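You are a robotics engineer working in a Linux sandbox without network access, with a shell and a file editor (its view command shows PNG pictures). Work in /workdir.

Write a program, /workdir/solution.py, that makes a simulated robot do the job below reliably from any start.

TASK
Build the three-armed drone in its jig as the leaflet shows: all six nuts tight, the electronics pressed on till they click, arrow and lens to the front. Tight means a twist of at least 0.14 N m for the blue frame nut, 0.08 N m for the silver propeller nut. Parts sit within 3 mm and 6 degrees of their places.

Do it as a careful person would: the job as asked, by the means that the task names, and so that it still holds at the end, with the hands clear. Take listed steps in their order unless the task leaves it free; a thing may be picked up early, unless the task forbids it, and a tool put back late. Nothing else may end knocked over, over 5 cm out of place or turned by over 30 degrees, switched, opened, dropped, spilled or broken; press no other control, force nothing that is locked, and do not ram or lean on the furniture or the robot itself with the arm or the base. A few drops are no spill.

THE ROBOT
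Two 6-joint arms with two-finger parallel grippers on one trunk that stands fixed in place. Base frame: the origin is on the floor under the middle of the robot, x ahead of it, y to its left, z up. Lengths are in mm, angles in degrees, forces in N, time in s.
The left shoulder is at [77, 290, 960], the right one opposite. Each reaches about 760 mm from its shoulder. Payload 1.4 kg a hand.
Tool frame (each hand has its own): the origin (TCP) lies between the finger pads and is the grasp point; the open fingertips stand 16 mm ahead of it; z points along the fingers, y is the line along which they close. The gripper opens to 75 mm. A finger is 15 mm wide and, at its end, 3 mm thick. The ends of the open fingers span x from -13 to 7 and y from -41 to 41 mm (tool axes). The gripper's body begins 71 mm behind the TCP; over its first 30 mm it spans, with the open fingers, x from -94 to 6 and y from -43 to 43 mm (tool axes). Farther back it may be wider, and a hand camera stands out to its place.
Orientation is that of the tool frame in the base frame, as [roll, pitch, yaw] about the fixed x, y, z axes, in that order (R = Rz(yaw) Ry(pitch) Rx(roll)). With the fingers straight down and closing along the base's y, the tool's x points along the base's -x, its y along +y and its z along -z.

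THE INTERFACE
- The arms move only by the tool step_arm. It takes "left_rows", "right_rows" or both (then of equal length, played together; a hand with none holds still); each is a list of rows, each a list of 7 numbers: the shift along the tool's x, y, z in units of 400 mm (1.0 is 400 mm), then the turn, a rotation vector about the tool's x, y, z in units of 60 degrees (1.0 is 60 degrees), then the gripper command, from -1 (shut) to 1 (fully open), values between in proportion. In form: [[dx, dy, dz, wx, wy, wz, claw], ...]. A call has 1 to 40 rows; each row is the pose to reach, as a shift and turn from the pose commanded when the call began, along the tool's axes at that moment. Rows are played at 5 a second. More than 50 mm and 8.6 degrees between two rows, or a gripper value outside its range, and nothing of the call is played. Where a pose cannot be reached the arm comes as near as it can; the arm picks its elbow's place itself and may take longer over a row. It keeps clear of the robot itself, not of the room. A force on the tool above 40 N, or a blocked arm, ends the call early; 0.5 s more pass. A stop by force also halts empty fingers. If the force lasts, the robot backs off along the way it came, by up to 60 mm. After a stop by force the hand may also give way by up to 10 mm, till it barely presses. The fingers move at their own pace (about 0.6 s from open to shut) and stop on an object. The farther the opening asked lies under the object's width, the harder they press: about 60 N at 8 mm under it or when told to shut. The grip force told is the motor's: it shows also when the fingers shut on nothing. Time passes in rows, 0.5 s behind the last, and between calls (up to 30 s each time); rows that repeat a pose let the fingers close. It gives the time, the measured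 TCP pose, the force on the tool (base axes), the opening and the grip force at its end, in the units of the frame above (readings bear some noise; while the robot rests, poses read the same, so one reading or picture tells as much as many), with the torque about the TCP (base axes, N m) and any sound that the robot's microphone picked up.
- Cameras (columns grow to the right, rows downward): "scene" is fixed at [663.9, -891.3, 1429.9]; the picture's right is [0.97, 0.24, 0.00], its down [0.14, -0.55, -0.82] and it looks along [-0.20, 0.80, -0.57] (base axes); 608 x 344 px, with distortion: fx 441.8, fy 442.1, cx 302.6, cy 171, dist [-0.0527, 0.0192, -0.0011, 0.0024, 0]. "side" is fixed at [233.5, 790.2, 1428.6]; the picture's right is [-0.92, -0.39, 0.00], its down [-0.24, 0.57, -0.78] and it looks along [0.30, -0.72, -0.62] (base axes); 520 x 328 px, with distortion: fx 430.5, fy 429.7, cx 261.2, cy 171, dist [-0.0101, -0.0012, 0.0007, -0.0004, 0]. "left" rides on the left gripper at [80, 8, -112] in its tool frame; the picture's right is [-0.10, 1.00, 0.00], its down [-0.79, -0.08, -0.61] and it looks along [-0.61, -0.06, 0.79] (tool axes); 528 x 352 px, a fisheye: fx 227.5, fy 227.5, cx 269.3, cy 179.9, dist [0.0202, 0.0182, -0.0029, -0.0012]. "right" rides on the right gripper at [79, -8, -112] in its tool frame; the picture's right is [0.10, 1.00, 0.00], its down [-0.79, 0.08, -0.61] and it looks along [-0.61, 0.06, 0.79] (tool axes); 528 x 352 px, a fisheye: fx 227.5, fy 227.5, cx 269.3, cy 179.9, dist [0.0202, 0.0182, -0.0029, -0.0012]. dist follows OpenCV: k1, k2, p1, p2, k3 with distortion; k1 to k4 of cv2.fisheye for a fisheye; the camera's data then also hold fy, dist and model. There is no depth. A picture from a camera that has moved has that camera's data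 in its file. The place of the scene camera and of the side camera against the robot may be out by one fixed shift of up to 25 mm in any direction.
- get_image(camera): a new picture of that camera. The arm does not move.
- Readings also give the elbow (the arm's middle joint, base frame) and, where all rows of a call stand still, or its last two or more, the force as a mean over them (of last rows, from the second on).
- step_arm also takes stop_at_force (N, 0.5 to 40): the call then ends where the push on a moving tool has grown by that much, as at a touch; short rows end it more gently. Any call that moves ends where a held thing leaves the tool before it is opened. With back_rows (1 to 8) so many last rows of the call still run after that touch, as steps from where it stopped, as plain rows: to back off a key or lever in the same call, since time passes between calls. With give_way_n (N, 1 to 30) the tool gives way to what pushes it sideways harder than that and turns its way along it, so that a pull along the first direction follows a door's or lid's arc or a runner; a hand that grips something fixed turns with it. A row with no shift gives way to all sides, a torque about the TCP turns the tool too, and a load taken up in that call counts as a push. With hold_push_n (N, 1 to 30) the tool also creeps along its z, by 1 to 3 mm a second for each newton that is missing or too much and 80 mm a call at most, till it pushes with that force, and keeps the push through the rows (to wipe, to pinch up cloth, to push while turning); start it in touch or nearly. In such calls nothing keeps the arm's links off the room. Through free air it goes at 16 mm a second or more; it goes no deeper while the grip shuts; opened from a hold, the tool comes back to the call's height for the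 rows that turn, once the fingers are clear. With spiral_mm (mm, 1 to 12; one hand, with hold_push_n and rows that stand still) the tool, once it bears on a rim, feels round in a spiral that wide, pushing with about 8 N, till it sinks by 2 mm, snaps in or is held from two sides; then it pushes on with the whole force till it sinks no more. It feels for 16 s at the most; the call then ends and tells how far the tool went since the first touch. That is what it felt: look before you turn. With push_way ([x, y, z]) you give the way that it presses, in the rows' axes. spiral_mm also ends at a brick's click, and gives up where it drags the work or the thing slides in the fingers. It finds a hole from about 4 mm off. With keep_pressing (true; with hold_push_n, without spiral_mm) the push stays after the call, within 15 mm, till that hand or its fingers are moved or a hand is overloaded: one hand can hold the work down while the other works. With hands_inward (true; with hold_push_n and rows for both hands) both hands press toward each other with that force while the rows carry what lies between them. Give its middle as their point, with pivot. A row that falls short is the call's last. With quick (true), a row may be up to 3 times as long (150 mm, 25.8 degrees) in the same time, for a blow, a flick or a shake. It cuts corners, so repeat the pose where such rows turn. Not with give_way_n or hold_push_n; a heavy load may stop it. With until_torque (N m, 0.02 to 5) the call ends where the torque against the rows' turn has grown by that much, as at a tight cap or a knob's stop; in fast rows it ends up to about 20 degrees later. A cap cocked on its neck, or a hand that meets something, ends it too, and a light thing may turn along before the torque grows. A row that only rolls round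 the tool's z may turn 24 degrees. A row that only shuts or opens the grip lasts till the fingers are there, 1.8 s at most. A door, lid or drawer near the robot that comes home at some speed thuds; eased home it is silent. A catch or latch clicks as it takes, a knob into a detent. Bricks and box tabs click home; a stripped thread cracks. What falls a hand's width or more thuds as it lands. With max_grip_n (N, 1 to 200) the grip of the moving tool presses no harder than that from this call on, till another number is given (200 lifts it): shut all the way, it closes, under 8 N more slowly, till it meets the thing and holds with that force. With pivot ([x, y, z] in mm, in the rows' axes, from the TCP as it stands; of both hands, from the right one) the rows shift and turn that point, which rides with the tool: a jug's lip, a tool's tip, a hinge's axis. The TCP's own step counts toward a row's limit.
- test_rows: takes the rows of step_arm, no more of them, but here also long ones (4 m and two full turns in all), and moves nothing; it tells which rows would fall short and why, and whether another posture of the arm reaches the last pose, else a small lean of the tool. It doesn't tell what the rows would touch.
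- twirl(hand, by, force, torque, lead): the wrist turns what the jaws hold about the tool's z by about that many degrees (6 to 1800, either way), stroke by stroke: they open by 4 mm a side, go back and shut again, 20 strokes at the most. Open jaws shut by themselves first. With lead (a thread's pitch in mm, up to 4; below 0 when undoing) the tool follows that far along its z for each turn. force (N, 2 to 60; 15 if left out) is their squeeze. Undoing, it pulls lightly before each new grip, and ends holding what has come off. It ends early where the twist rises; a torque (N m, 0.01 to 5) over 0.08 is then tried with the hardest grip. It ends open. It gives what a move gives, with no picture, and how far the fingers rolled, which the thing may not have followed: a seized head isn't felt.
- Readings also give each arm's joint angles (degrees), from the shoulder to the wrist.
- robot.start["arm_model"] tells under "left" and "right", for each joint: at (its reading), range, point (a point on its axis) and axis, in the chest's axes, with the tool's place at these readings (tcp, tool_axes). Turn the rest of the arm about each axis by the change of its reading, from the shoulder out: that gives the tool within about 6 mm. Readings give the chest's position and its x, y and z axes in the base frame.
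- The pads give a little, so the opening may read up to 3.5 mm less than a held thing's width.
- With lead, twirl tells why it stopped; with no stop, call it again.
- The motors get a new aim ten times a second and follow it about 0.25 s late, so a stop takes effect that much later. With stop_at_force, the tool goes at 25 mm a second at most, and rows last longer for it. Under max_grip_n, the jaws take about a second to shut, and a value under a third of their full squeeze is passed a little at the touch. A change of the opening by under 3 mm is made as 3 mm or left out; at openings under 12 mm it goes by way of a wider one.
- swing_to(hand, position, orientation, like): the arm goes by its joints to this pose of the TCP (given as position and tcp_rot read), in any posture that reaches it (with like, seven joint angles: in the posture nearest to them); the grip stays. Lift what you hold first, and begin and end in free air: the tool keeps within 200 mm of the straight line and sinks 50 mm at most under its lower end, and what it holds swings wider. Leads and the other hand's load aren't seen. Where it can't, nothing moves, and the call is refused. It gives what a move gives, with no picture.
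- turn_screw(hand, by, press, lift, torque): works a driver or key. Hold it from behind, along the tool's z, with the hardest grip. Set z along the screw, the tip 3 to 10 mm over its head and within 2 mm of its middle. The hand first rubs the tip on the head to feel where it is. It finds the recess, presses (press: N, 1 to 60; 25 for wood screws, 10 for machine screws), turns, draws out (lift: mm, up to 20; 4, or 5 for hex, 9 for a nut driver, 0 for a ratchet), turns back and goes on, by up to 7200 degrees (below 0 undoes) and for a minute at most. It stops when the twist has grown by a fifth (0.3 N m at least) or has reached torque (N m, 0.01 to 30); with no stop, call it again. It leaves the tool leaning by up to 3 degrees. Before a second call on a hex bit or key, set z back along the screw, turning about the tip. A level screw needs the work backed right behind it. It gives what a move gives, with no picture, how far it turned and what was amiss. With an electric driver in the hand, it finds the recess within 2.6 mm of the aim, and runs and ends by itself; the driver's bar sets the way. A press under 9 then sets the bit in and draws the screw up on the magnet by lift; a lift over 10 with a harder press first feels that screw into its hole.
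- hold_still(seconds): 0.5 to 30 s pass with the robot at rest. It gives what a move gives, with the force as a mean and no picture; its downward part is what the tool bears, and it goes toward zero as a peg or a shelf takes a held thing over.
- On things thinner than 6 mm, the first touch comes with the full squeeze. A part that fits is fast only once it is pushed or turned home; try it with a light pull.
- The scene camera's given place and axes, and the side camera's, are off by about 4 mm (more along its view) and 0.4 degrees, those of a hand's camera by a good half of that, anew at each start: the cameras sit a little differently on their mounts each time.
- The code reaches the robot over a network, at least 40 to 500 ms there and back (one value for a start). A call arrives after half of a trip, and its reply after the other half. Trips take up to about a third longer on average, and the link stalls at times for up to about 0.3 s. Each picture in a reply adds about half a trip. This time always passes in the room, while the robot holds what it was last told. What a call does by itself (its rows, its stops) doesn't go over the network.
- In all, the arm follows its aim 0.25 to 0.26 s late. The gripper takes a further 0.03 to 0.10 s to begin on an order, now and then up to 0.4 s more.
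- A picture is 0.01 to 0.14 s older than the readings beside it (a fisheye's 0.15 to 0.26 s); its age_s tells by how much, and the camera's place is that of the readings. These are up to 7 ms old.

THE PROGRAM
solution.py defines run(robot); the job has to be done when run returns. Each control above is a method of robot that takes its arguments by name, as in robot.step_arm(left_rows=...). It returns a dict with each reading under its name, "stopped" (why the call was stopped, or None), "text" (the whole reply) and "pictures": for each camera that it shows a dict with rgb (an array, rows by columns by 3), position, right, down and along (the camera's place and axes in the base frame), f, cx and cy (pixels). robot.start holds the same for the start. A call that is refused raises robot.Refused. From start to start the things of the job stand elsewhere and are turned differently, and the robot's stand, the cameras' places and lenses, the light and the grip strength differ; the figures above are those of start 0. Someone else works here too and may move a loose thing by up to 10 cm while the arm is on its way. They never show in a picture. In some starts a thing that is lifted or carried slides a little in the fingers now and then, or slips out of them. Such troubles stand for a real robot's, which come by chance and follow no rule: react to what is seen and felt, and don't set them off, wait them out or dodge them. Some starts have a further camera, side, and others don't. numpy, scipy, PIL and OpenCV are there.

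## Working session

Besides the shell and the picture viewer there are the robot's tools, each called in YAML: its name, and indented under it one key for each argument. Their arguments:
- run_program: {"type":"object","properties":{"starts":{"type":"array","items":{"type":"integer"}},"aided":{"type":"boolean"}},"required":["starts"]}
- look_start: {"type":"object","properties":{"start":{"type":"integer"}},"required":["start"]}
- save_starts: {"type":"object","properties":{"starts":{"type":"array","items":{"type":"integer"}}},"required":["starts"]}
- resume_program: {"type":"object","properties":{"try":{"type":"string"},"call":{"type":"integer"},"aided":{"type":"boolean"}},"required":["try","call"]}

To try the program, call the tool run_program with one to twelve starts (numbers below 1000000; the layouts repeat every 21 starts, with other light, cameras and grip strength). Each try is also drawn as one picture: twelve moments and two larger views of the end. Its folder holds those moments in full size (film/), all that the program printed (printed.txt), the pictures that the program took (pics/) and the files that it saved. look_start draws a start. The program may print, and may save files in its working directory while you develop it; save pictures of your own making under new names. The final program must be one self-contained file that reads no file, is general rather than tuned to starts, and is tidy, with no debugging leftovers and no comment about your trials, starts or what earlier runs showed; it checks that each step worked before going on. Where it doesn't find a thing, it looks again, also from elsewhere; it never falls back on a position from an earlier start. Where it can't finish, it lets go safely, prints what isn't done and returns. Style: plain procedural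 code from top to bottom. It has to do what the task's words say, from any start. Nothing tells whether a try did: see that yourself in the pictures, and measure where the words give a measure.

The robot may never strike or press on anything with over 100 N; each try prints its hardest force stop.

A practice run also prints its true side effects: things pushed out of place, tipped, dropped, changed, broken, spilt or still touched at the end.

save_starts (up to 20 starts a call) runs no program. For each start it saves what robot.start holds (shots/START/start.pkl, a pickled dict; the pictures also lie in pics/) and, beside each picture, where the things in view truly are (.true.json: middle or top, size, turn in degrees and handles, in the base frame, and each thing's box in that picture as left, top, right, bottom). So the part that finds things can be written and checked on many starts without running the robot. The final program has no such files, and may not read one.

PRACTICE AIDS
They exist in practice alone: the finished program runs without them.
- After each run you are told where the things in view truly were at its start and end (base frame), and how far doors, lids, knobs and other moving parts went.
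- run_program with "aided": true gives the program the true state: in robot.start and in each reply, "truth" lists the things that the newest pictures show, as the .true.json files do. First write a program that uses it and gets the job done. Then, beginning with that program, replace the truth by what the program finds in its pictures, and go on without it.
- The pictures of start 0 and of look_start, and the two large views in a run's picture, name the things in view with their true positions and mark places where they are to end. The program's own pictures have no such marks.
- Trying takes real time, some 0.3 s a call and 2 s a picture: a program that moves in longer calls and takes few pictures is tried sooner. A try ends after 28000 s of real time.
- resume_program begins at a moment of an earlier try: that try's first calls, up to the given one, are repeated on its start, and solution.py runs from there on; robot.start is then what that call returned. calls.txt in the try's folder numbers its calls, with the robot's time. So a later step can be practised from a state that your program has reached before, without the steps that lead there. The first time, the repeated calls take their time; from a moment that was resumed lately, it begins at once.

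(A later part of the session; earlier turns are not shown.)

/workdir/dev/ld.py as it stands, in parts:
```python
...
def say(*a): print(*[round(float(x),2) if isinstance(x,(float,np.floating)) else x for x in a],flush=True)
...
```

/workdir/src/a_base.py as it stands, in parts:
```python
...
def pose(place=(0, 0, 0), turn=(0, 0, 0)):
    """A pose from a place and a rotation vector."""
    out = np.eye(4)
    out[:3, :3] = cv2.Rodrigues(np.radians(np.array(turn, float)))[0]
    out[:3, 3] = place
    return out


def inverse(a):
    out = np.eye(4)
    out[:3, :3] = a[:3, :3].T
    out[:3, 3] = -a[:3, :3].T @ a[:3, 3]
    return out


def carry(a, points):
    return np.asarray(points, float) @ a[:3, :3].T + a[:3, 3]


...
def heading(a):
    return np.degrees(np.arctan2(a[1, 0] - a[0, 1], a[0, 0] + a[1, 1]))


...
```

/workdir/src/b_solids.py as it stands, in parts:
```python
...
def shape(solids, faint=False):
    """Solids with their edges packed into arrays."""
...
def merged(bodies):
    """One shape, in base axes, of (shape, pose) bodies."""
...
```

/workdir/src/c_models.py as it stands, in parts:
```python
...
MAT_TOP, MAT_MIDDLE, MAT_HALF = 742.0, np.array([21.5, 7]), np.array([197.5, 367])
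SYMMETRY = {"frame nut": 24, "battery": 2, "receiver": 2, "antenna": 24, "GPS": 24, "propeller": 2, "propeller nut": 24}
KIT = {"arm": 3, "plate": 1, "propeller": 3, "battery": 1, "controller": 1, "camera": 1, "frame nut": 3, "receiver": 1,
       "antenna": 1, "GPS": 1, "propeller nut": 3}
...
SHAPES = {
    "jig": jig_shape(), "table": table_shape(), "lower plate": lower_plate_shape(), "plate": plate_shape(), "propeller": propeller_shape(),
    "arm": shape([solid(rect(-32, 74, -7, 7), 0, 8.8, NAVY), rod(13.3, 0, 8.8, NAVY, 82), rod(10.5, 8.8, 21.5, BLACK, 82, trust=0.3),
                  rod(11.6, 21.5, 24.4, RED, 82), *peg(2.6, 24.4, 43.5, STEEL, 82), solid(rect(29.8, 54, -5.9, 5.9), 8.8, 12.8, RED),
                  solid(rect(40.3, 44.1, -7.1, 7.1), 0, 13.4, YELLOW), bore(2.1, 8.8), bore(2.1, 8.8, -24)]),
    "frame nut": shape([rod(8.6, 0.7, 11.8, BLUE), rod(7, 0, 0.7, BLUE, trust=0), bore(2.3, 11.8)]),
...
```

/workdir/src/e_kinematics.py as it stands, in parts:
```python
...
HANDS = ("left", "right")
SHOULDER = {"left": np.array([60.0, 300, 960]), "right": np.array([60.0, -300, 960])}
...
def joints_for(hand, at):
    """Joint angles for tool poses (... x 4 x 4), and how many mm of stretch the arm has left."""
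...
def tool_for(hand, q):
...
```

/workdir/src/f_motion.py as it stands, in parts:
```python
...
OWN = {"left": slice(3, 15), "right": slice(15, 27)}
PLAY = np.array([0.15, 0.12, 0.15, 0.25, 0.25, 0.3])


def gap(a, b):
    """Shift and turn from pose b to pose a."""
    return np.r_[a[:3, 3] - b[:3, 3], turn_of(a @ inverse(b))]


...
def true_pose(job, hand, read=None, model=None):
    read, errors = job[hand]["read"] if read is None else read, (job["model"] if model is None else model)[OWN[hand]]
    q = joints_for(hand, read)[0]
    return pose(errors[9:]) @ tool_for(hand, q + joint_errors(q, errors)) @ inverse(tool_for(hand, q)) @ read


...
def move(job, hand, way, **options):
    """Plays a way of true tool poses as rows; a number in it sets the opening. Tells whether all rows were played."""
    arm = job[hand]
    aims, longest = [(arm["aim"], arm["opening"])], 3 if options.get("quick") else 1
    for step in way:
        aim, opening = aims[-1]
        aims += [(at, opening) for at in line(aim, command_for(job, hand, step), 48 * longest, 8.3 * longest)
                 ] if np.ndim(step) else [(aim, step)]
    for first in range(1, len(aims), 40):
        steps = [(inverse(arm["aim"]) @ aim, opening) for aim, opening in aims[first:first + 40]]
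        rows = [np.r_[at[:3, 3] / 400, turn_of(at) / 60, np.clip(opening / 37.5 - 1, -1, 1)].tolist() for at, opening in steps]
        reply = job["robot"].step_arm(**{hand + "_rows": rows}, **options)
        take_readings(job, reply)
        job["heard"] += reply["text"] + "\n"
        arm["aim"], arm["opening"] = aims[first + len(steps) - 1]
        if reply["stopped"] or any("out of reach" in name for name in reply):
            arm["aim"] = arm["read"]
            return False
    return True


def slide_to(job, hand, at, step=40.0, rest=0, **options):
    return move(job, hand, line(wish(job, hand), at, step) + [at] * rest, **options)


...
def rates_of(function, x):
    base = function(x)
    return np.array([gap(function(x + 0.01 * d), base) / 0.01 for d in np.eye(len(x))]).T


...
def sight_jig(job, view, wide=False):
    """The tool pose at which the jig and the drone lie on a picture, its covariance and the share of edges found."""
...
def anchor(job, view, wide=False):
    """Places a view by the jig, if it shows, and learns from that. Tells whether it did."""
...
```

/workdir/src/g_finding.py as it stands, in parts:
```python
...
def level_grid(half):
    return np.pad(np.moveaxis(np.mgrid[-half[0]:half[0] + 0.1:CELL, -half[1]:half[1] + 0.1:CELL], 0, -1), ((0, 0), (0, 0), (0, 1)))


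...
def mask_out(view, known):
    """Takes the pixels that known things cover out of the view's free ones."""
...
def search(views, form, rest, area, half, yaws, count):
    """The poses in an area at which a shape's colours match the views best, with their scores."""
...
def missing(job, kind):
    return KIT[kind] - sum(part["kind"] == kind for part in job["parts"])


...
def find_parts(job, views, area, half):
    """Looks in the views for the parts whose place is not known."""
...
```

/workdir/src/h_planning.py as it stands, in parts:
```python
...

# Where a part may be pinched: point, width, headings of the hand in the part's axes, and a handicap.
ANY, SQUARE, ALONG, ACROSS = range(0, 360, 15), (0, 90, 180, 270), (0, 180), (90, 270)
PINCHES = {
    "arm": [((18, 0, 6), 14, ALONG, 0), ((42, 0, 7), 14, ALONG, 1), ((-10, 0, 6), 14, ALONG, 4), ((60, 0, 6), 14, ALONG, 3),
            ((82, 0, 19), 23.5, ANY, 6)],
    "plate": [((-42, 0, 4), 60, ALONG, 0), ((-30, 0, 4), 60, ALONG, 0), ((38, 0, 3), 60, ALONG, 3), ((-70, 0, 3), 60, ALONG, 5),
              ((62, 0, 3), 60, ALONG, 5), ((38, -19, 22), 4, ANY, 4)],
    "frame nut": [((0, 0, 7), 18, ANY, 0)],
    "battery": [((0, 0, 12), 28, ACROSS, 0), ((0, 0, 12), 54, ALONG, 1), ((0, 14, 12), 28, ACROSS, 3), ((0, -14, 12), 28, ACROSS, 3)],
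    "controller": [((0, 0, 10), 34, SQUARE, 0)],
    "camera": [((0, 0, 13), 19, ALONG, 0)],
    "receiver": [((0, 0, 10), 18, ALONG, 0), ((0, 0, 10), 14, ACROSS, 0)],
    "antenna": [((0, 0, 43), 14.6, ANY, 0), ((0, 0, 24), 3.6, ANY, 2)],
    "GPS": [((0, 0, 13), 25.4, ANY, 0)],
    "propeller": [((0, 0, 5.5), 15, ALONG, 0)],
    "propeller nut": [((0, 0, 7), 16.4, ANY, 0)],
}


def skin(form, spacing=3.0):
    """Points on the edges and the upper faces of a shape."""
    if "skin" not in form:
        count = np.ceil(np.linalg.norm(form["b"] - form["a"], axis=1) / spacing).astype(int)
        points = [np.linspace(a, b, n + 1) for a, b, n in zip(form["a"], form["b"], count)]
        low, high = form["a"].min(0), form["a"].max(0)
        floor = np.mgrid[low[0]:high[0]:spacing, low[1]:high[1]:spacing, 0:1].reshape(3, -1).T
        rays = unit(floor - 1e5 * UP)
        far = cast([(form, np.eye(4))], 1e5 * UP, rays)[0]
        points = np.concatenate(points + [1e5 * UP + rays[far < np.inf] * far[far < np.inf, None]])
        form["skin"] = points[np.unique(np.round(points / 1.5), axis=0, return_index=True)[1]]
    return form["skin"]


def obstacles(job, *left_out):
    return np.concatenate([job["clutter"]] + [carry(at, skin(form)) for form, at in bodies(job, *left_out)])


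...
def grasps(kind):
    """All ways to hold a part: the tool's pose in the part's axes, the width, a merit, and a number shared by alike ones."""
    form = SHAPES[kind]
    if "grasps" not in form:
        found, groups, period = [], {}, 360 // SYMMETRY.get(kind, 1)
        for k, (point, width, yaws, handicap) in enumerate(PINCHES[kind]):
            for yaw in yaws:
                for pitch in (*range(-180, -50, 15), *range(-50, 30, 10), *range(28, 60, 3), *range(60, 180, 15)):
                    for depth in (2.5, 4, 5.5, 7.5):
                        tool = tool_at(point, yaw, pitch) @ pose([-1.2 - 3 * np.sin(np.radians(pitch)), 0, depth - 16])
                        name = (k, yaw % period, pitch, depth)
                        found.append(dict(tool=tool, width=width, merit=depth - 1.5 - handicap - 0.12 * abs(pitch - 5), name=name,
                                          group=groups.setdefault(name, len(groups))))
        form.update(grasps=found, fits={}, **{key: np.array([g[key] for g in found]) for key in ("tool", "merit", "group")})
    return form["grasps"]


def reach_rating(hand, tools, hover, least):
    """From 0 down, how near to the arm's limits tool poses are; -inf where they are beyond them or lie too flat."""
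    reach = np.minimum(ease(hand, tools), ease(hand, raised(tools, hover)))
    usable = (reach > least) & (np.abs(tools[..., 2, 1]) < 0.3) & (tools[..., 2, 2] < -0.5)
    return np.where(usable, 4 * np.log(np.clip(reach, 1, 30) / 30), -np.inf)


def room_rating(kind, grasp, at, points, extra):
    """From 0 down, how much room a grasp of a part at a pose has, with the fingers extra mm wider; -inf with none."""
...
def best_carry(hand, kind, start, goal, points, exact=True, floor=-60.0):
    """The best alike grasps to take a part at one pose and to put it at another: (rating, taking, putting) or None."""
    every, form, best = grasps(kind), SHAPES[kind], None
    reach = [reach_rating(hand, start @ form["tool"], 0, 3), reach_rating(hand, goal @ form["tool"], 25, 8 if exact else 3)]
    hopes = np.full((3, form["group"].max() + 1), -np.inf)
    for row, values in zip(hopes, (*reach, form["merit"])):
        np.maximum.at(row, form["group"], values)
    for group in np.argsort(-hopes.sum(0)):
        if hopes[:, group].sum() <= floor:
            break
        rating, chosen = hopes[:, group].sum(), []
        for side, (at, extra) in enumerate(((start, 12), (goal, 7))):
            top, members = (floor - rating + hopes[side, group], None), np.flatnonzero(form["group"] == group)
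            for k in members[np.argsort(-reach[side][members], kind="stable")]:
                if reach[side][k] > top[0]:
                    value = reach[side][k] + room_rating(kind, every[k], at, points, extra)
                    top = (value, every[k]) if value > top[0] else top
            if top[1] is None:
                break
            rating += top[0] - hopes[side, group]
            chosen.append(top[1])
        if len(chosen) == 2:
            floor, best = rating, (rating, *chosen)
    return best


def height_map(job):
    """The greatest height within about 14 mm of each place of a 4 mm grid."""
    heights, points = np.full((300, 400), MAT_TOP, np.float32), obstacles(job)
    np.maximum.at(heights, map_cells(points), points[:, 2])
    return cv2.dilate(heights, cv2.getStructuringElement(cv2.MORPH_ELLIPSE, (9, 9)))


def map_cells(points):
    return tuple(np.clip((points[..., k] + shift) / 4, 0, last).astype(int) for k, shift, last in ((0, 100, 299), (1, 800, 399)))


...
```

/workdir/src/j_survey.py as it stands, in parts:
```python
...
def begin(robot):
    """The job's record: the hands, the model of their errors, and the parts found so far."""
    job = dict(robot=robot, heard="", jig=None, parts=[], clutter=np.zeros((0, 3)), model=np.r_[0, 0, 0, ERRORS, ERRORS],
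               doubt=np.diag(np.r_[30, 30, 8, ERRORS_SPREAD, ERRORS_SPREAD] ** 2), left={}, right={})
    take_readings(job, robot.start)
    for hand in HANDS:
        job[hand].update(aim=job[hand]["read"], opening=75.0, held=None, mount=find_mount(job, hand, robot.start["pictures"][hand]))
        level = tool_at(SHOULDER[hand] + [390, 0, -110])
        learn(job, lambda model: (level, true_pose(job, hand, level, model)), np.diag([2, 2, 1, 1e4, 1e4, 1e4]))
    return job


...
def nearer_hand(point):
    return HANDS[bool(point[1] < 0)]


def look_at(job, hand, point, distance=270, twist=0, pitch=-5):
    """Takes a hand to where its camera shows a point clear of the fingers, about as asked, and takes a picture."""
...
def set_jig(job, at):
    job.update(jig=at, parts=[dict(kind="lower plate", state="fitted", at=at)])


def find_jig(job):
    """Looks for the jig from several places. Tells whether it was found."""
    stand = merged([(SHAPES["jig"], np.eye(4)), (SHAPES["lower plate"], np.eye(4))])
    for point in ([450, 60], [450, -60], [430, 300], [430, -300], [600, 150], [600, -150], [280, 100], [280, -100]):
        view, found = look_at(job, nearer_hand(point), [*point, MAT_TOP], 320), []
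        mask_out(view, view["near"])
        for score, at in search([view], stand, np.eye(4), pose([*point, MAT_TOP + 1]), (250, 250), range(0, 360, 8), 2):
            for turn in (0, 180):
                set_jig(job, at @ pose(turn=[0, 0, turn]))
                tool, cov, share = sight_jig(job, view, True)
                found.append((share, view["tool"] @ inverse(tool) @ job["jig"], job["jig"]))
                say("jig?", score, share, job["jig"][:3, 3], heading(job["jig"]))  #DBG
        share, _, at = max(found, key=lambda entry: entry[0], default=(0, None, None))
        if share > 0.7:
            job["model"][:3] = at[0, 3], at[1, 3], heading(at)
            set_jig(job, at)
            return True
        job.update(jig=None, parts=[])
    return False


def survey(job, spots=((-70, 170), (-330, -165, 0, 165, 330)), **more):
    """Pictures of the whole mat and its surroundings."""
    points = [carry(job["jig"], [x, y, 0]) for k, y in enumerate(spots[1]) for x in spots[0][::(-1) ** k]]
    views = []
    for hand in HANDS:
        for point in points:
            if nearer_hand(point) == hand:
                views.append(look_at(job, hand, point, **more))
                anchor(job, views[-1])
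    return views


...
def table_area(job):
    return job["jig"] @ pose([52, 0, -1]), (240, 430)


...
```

```bash
cd /workdir
python3 - <<'E'
p='src/f_motion.py'; s=open(p).read()
s=s.replace('''def gap(a, b):''','''class Setback(Exception):
    """A step did not work; the text tells why."""


def gap(a, b):''')
s=s.replace('''        if reply["stopped"] or any("out of reach" in name for name in reply):
            arm["aim"] = arm["read"]
            return False
    return True
''','''        short = bool(reply["stopped"]) or any("out of reach" in name for name in reply)
        arm["aim"] = arm["read"] if short else arm["aim"]
        if arm["held"] and arm["opening"] == 0 and ("left the tool" in reply["text"] or arm["width"] < 0.5 * arm["held"]["width"] - 1):
            part, arm["held"] = arm["held"], None
            forget(job, part, true_pose(job, hand)[:3, 3])
            raise Setback(f"the {part['kind']} slipped out of the fingers")
        if short:
            return False
    return True


def forget(job, part, place):
    """Strikes a part from the list of known ones, and notes where to look for it first."""
    job["parts"] = [p for p in job["parts"] if p is not part]
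    job["lost"].append(place)
''')
s=s.replace('''def slide_to(job''','''def pushed(hand, at, point, force):
    """The pose to wish for so that a hand that is stopped at a pose pushes straight down at a point with a force."""
    q, tip = joints_for(hand, at)[0], pose(carry(inverse(at), point))
    levers = np.degrees(rates_of(lambda q: tool_for(hand, q) @ tip, q)[2])
    return tool_for(hand, q - force * levers / STIFFNESS)


def slide_to(job''')
s=s.replace('''PLAY = np.array([0.15, 0.12, 0.15, 0.25, 0.25, 0.3])
''','''PLAY = np.array([0.15, 0.12, 0.15, 0.25, 0.25, 0.3])
STIFFNESS = np.array([1400, 1400, 1400, 175, 175, 175])  # N mm per degree
''')
open(p,'w').write(s)

p='src/j_survey.py'; s=open(p).read()
s=s.replace('jig=None, parts=[], clutter','jig=None, parts=[], lost=[], clutter')
a=s.index('def find_jig'); b=s.index('def survey')
s=s[:a]+'''def spot_jig(job, point):
    """Looks at a point; tells the jig's likeliest pose in that picture and the share of its edges found there."""
    stand = merged([(SHAPES["jig"], np.eye(4)), (SHAPES["lower plate"], np.eye(4))])
    view, best = look_at(job, nearer_hand(point), [*point, MAT_TOP], 320), (0, None)
    mask_out(view, view["near"])
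    for score, at in search([view], stand, np.eye(4), pose([*point, MAT_TOP + 1]), (250, 250), range(0, 360, 8), 2):
        for turn in (0, 180):
            set_jig(job, at @ pose(turn=[0, 0, turn]))
            share = sight_jig(job, view, True)[2]
            say("jig?", score, share, job["jig"][:3, 3], heading(job["jig"]))  #DBG
            best = (share, job["jig"]) if share > best[0] else best
    job.update(jig=None, parts=[])
    return best


def find_jig(job):
    """Looks for the jig from several places. Tells whether it was found."""
    for point in ([450, 60], [450, -60], [430, 300], [430, -300], [600, 150], [600, -150], [280, 100], [280, -100]):
        share, at = spot_jig(job, point)
        if share > 0.6 and np.linalg.norm(at[:2, 3] - point) > 100:
            share, at = spot_jig(job, at[:2, 3])
        if share > 0.7:
            job["model"][:3] = at[0, 3], at[1, 3], heading(at)
            set_jig(job, at)
            return True
    return False


'''+s[b:]
s+='''

def look_for(job, point, **more):
    """Looks for the missing parts round a point, from one place and then from others."""
    views = []
    for twist in (0, 50, -50):
        if any(missing(job, kind) for kind in KIT):
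            views.append(look_at(job, nearer_hand(point), [*point[:2], MAT_TOP], twist=twist, **more))
            anchor(job, views[-1])
            find_parts(job, views, pose([*point[:2], MAT_TOP]), (160, 160))


def locate(job, kind):
    """Looks for lost parts where they were last, and everywhere, until a loose part of a kind is known."""
    while job["lost"]:
        look_for(job, job["lost"].pop(), distance=240)
    for spots, twist in ((((-70, 170), (-330, -165, 0, 165, 330)), 30), (((-120, 40, 200), (-370, -220, -70, 70, 220, 370)), -30)):
        if not loose(job, kind):
            find_parts(job, survey(job, spots, distance=230, twist=twist), *table_area(job))
    if not loose(job, kind):
        raise Setback(f"no loose {kind} is to be seen")


def loose(job, kind):
    return [part for part in job["parts"] if part["kind"] == kind and part["state"] == "loose"]
'''
open(p,'w').write(s)

p='src/h_planning.py'; s=open(p).read()
a=s.index('# Where a part may be pinched'); b=s.index('def skin')
s=s[:a]+'''# Where a part may be pinched: point, width, headings of the hand in the part's axes, and a handicap.
# Rough pinches let the part turn in the fingers, and serve only to bring it nearer.
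ANY, SQUARE, ALONG, ACROSS, ROUGH = range(0, 360, 15), (0, 90, 180, 270), (0, 180), (90, 270), 10
PINCHES = {
    "arm": [((18, 0, 6), 14, ALONG, 0), ((42, 0, 7), 14, ALONG, 1), ((-10, 0, 6), 14, ALONG, 4), ((60, 0, 6), 14, ALONG, 3),
            ((82, 0, 19), 23.5, ANY, ROUGH)],
    "plate": [((-42, 0, 4), 60, ALONG, 0), ((-30, 0, 4), 60, ALONG, 0), ((38, 0, 3), 60, ALONG, 3), ((-70, 0, 3), 60, ALONG, 5),
              ((62, 0, 3), 60, ALONG, 5), ((38, -19, 22), 4, ANY, ROUGH)],
    "frame nut": [((0, 0, 7), 17, ANY, 0)],
    "battery": [((0, 0, 12), 28, ACROSS, 0), ((0, 0, 12), 54, ALONG, 1), ((0, 14, 12), 28, ACROSS, 3), ((0, -14, 12), 28, ACROSS, 3),
                ((0, 0, 12), 44, (60, 75, 105, 120, 240, 255, 285, 300), ROUGH), ((0, 0, 12), 60, (15, 30, 150, 165, 195, 210, 330, 345), ROUGH)],
    "controller": [((0, 0, 10), 34, SQUARE, 0), ((0, 0, 10), 46, ANY, ROUGH)],
    "camera": [((0, 0, 13), 19, ALONG, 0), ((0, 0, 13), 26, ANY, ROUGH), ((-4.5, 0, 13), 27, ANY, ROUGH + 2)],
    "receiver": [((0, 0, 10), 18, ALONG, 0), ((0, 0, 10), 14, ACROSS, 0), ((0, 0, 10), 23, ANY, ROUGH)],
    "antenna": [((0, 0, 43), 14.6, ANY, 0), ((0, 0, 24), 3.6, ANY, 2)],
    "GPS": [((0, 0, 13), 25.4, ANY, 0)],
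    "propeller": [((0, 0, 5.5), 15, ALONG, 0), ((0, 0, 5.5), 38, [a + b for a in ALONG for b in (-45, -30, -15, 15, 30, 45)], ROUGH),
                  *[((x, 0, 3.5), 22, [a + b for a in ALONG for b in (-15, 0, 15)], ROUGH + 3) for x in (-30, 30)]],
    "propeller nut": [((0, 0, 7), 16.4, ANY, 0)],
}


'''+s[b:]
s=s.replace('''found.append(dict(tool=tool, width=width, merit=depth - 1.5 - handicap - 0.12 * abs(pitch - 5), name=name,
                                          group=groups.setdefault(name, len(groups))))
        form.update(grasps=found, fits={}, **{key: np.array([g[key] for g in found]) for key in ("tool", "merit", "group")})''',
'''found.append(dict(tool=tool, width=width, merit=depth - 1.5 - handicap - 0.12 * abs(pitch - 5), name=name,
                                          rough=handicap >= ROUGH, group=groups.setdefault(name, len(groups))))
        form.update(grasps=found, fits={}, **{key: np.array([g[key] for g in found]) for key in ("tool", "merit", "rough", "group")})''')
s=s.replace("for pitch in (*range(-180, -50, 15), *range(-50, 30, 10), *range(28, 60, 3), *range(60, 180, 15)):","for pitch in (*range(-50, 30, 10), *range(28, 60, 3)):")
s=s.replace("    for row, values in zip(hopes, (*reach, form[\"merit\"])):","    for row, values in zip(hopes, (*reach, np.where(form[\"rough\"] & exact, -np.inf, form[\"merit\"]))):")
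s=s.replace('''def height_map(job):
    """The greatest height within about 14 mm of each place of a 4 mm grid."""
    heights, points = np.full((300, 400), MAT_TOP, np.float32), obstacles(job)''','''def best_way(kind, start, goals, points, exact=True, floor=-60.0):
    """The best carry by either hand to one of some goals: (rating, taking, putting, hand, goal) or None."""
    best = None
    for hand in HANDS:
        for goal in goals:
            found = best_carry(hand, kind, start, goal, points, exact, floor)
            floor, best = (found[0], (*found, hand, goal)) if found else (floor, best)
    return best


def promise(kind, at, points, exact, stages):
    """For poses on the mat (places x headings), how well a hand could carry a part between them and a given pose."""
    every, form, best = grasps(kind), SHAPES[kind], np.full(stages.shape[:2], -np.inf)
    for hand in HANDS:
        hopes = reach_rating(hand, at @ form["tool"], 25 * exact, 8 if exact else 3) + np.where(form["rough"] & exact, -np.inf, form["merit"])
        tried = set()
        for k in np.argsort(-hopes)[:np.isfinite(hopes).sum()]:
            name = every[k]["name"][:3]
            if len(tried) < 6 and name not in tried:
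                rating = hopes[k] + room_rating(kind, every[k], at, points, 7 if exact else 12)
                if rating > -np.inf:
                    tried.add(name)
                    best = np.maximum(best, rating + reach_rating(hand, stages @ every[k]["tool"], 0, 10))
    turns = SYMMETRY.get(kind, 1)
    return np.tile(best.reshape(len(best), turns, -1).max(1), turns)


def best_stage(job, part, goals):
    """The carry to a free place on the mat from where a part best goes on to a goal, and the rating of going on."""
    kind, points = part["kind"], obstacles(job, part)
    body, heights = skin(SHAPES[kind])[::2] * [1, 1, 0], height_map(job, part)
    places = carry(job["jig"], level_grid(MAT_HALF - 15)[::10, ::10].reshape(-1, 3) + [*MAT_MIDDLE, -1])
    turns = np.array([pose(turn=[0, 0, heading(job["jig"]) + yaw]) @ pose(-body.mean(0)) for yaw in range(0, 360, 15)])
    stages = np.array([pose(place) for place in places])[:, None] @ turns
    free = np.zeros(stages.shape[:2])
    for k, turn in enumerate(turns):
        spots = places[:, None] + carry(turn, body)
        on_mat = (np.abs(carry(inverse(job["jig"]), spots)[..., :2] - MAT_MIDDLE) < MAT_HALF + 8).all((1, 2))
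        free[:, k] = np.where(on_mat & (heights[map_cells(spots)].max(1) <= MAT_TOP), 0, -np.inf)
    handy = -45 - np.linalg.norm(stages[..., :2, 3] - [380, 0], axis=-1) / 20
    onward = np.max([handy] + [promise(kind, goal, points, True, stages) for goal in goals[::2]], 0)
    hopes = free + promise(kind, part["at"], points, False, stages) + onward - np.linalg.norm(stages[..., :2, 3] - goals[0][:2, 3], axis=-1) / 150
    best = (-np.inf, None, None)
    for _ in range(10):
        cell = np.unravel_index(hopes.argmax(), hopes.shape)
        first = best_way(kind, part["at"], [stages[cell]], points, False) if hopes[cell] > -np.inf else None
        if first:
            second = (best_way(kind, stages[cell], goals[::2], points) or [handy[cell]])[0]
            best = (first[0] / 2 + second, first, second) if first[0] / 2 + second > best[0] else best
        hopes[np.linalg.norm(places - places[cell[0]], axis=1) < 45] -= 3
    return best[1:]


def height_map(job, *left_out):
    """The greatest height within about 14 mm of each place of a 4 mm grid."""
    heights, points = np.full((300, 400), MAT_TOP, np.float32), obstacles(job, *left_out)''')
open(p,'w').write(s)
E
cat > /tmp/p1.py <<'E'
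exec(open('/workdir/dev/ld.py').read())
import time
SE={'arm':[(0,-44,30,-90),(0,44,30,90),(64,0,30,0)],'plate':[(0,0,39.5,0)],'frame nut':[(0,-44,48,0),(0,44,48,0),(64,0,48,0)],'battery':[(-42,0,42.5,0)],'controller':[(2,0,42.5,0)],'camera':[(-76,6,42.5,0)],'receiver':[(38,15,42.5,0)],
'antenna':[(-78,-21,47,0)],'GPS':[(38,-19,68,0)],'propeller':[(0,-126,54.4,0),(0,126,54.4,0),(146,0,54.4,90)],'propeller nut':[(0,-126,68,0),(0,126,68,0),(146,0,68,0)]}
for s in map(int,sys.argv[1:]):
    parts,jig=pickle.load(open(f'/tmp/found{s}.pkl','rb')); job=dict(parts=parts,jig=jig,clutter=np.zeros((0,3))); out=[]; t=time.process_time()
    for kind,L in SE.items():
        for x,y,z,yaw in L:
            P=loose(job,kind)
            if not P: continue
            goals=[jig@pose([x,y,z],[0,0,yaw+d]) for d in (range(0,180,15) if kind=='propeller' else (0,))]
            W=[(best_way(kind,p['at'],goals,obstacles(job,p)),p) for p in P]; w,p=max(W,key=lambda w:w[0][0] if w[0] else -99)
            txt='%s:'%kind+('%.0f p%d'%(w[0],w[1]['name'][2]) if w else '--')
            if not w or w[0]<-8:
                f,sec=best_stage(job,p,goals); txt+=' [stage %s]'%('%.0f k%d p%d -> %.0f'%(f[0],f[1]['name'][0],f[1]['name'][2],sec) if f else 'NONE r=%d'%min(np.linalg.norm((p['at'][:3,3]-SHOULDER[h])[:2]) for h in HANDS))
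            p.update(state='fitted',at=w[4] if w else goals[0]); out.append(txt)
    print(s,round(time.process_time()-t),'; '.join(out),flush=True)
E
(OMP_NUM_THREADS=1 python3 /tmp/p1.py 0 1 2 4 5 8 > /tmp/o1 2>&1 & OMP_NUM_THREADS=1 python3 /tmp/p1.py 9 13 16 17 18 19 > /tmp/o2 2>&1; wait); cat /tmp/o1 /tmp/o2
```

```text
0 12 arm:3 p0; arm:-9 p37 [stage 4 k1 p0 -> 4]; arm:-14 p31 [stage 4 k1 p0 -> -1]; plate:-0 p40; frame nut:3 p0; frame nut:4 p0; frame nut:1 p28; battery:1 p10; controller:-3 p10; camera:2 p10; receiver:-6 p46; antenna:3 p31; GPS:-3 p49; propeller:-4 p0; propeller:-11 p37 [stage 0 k0 p20 -> -4]; propeller:-- [stage 2 k0 p0 -> -11]; propeller nut:2 p20; propeller nut:0 p52; propeller nut:0 p52
1 10 arm:3 p0; arm:-6 p34; arm:-1 p34; plate:2 p10; frame nut:3 p0; frame nut:4 p0; frame nut:1 p28; battery:-1 p31; controller:-3 p10; camera:2 p10; receiver:-5 p46; antenna:3 p31; GPS:2 p40; propeller:-4 p0; propeller:-11 p37 [stage 1 k0 p20 -> -4]; propeller:-- [stage -7 k0 p0 -> -11]; propeller nut:1 p28; propeller nut:0 p52
2 10 arm:3 p10; arm:-11 p34 [stage 4 k1 p0 -> 4]; arm:0 p46; plate:0 p10; frame nut:3 p0; frame nut:4 p0; frame nut:1 p28; battery:-3 p43; controller:-3 p40; camera:2 p10; receiver:-4 p20; antenna:4 p20; GPS:-2 p34; propeller:-4 p0; propeller:-12 p52 [stage -4 k0 p52 -> -4]; propeller:-- [stage -4 k0 p10 -> -11]; propeller nut:2 p20; propeller nut:1 p49; propeller nut:-0 p52
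4 14 arm:4 p0; arm:1 p20; arm:-2 p28; plate:4 p20; frame nut:5 p0; frame nut:3 p10; frame nut:0 p52; battery:-1 p31; controller:-- [stage -8 k1 p37 -> -2]; camera:-- [stage 5 k0 p0 -> 2]; receiver:-- [stage -18 k2 p55 -> -3]; antenna:4 p20; GPS:-- [stage NONE r=681]; propeller:-3 p0; propeller:-10 p43 [stage -2 k0 p43 -> -5]; propeller:-13 p55 [stage -5 k0 p52 -> -10]; propeller nut:4 p0; propeller nut:1 p28; propeller nut:0 p52
5 9 arm:3 p0; arm:-2 p40; arm:-4 p52; plate:5 p10; frame nut:3 p0; frame nut:4 p0; frame nut:1 p28; battery:-2 p46; controller:-3 p40; camera:-- [stage 5 k0 p0 -> 2]; receiver:-3 p40; antenna:1 p46; GPS:3 p28; propeller:-5 p10; propeller:-11 p37 [stage -1 k0 p37 -> -4]; propeller:-- [stage NONE r=694]; propeller nut:2 p20; propeller nut:-0 p40; propeller nut:-- [stage NONE r=651]
8 8 arm:3 p10; arm:0 p20; arm:-3 p43; plate:5 p0; frame nut:5 p0; frame nut:3 p10; battery:1 p0; controller:-2 p10; camera:-2 p20; receiver:-1 p0; antenna:5 p10; GPS:5 p10; propeller:-8 p20; propeller:-23 p55 [stage -15 k1 p52 -> -3]; propeller:-- [stage -12 k1 p43 -> -4]; propeller nut:1 p20; propeller nut:1 p28; propeller nut:0 p34
9 9 arm:4 p0; arm:-2 p37; arm:0 p46; plate:5 p10; frame nut:4 p0; frame nut:3 p0; frame nut:1 p28; battery:-4 p55; controller:-9 p31 [stage -3 k0 p55 -> -3]; camera:1 p20; receiver:-3 p37; antenna:4 p20; GPS:3 p31; propeller:-3 p0; propeller:-10 p31 [stage -0 k0 p28 -> -4]; propeller:-- [stage NONE r=690]; propeller nut:2 p20; propeller nut:1 p31; propeller nut:0 p52
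13 20 arm:4 p0; arm:1 p20; arm:-1 p28; plate:-- [stage 1 k1 p0 -> -1]; frame nut:5 p0; frame nut:3 p0; frame nut:-16 p55 [stage -16 k0 p55 -> 2]; battery:-1 p31; controller:-- [stage NONE r=687]; camera:2 p10; receiver:-4 p37; antenna:1 p46; GPS:2 p37; propeller:-5 p10; propeller:-10 p28 [stage -1 k0 p31 -> -5]; propeller:-12 p52 [stage -3 k0 p49 -> -10]; propeller nut:2 p20; propeller nut:1 p31; propeller nut:0 p49
16 13 arm:4 p10; arm:-10 p31 [stage 4 k1 p0 -> 4]; arm:0 p46; plate:5 p10; frame nut:3 p0; frame nut:4 p0; frame nut:1 p28; battery:-8 p55; controller:-- [stage 5 k0 p10 -> -3]; camera:2 p10; receiver:-3 p40; antenna:2 p37; GPS:3 p28; propeller:-5 p10; propeller:-11 p37 [stage 0 k0 p20 -> -4]; propeller:-12 p52 [stage 1 k0 p20 -> -11]; propeller nut:2 p20; propeller nut:-0 p40; propeller nut:-16 p55 [stage -16 k0 p55 -> -0]
17 21 arm:2 p34; arm:-- [stage 4 k1 p0 -> 2]; arm:-- [stage 4 k1 p0 -> -1]; plate:-- [stage 1 k1 p0 -> 0]; frame nut:2 p20; frame nut:3 p0; frame nut:1 p31; battery:-2 p31; controller:-- [stage 3 k0 p28 -> -3]; camera:-5 p0; receiver:-3 p40; antenna:5 p10; GPS:0 p52; propeller:-10 p34 [stage -1 k0 p34 -> -8]; propeller:-- [stage -19 k1 p52 -> -5]; propeller:-- [stage NONE r=747]; propeller nut:0 p52; propeller nut:-- [stage -3 k0 p49 -> 3]; propeller nut:-- [stage -8 k0 p31 -> 0]
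18 14 arm:4 p10; arm:-- [stage -1 k0 p28 -> 4]; arm:1 p20; plate:-15 p-30 [stage 2 k0 p0 -> 2]; frame nut:5 p0; frame nut:4 p0; frame nut:4 p0; battery:1 p0; controller:-20 p-10 [stage 5 k0 p0 -> -1]; camera:-- [stage -8 k2 p-10 -> 2]; receiver:-3 p40; GPS:5 p10; propeller:-10 p43 [stage -2 k0 p40 -> -4]; propeller:-- [stage -13 k1 p52 -> -3]; propeller:-- [stage NONE r=739]; propeller nut:2 p0; propeller nut:2 p20; propeller nut:-0 p49
19 11 arm:4 p10; arm:-12 p28 [stage 4 k1 p0 -> 4]; arm:-1 p49; plate:5 p10; frame nut:3 p0; frame nut:4 p0; frame nut:1 p28; battery:1 p10; controller:-8 p10; camera:2 p10; receiver:-9 p20 [stage -2 k0 p20 -> -3]; antenna:3 p28; GPS:3 p28; propeller:-4 p0; propeller:-9 p28 [stage 1 k0 p20 -> -4]; propeller:-- [stage -12 k1 p40 -> -11]; propeller nut:2 p20; propeller nut:-- [stage NONE r=675]
```

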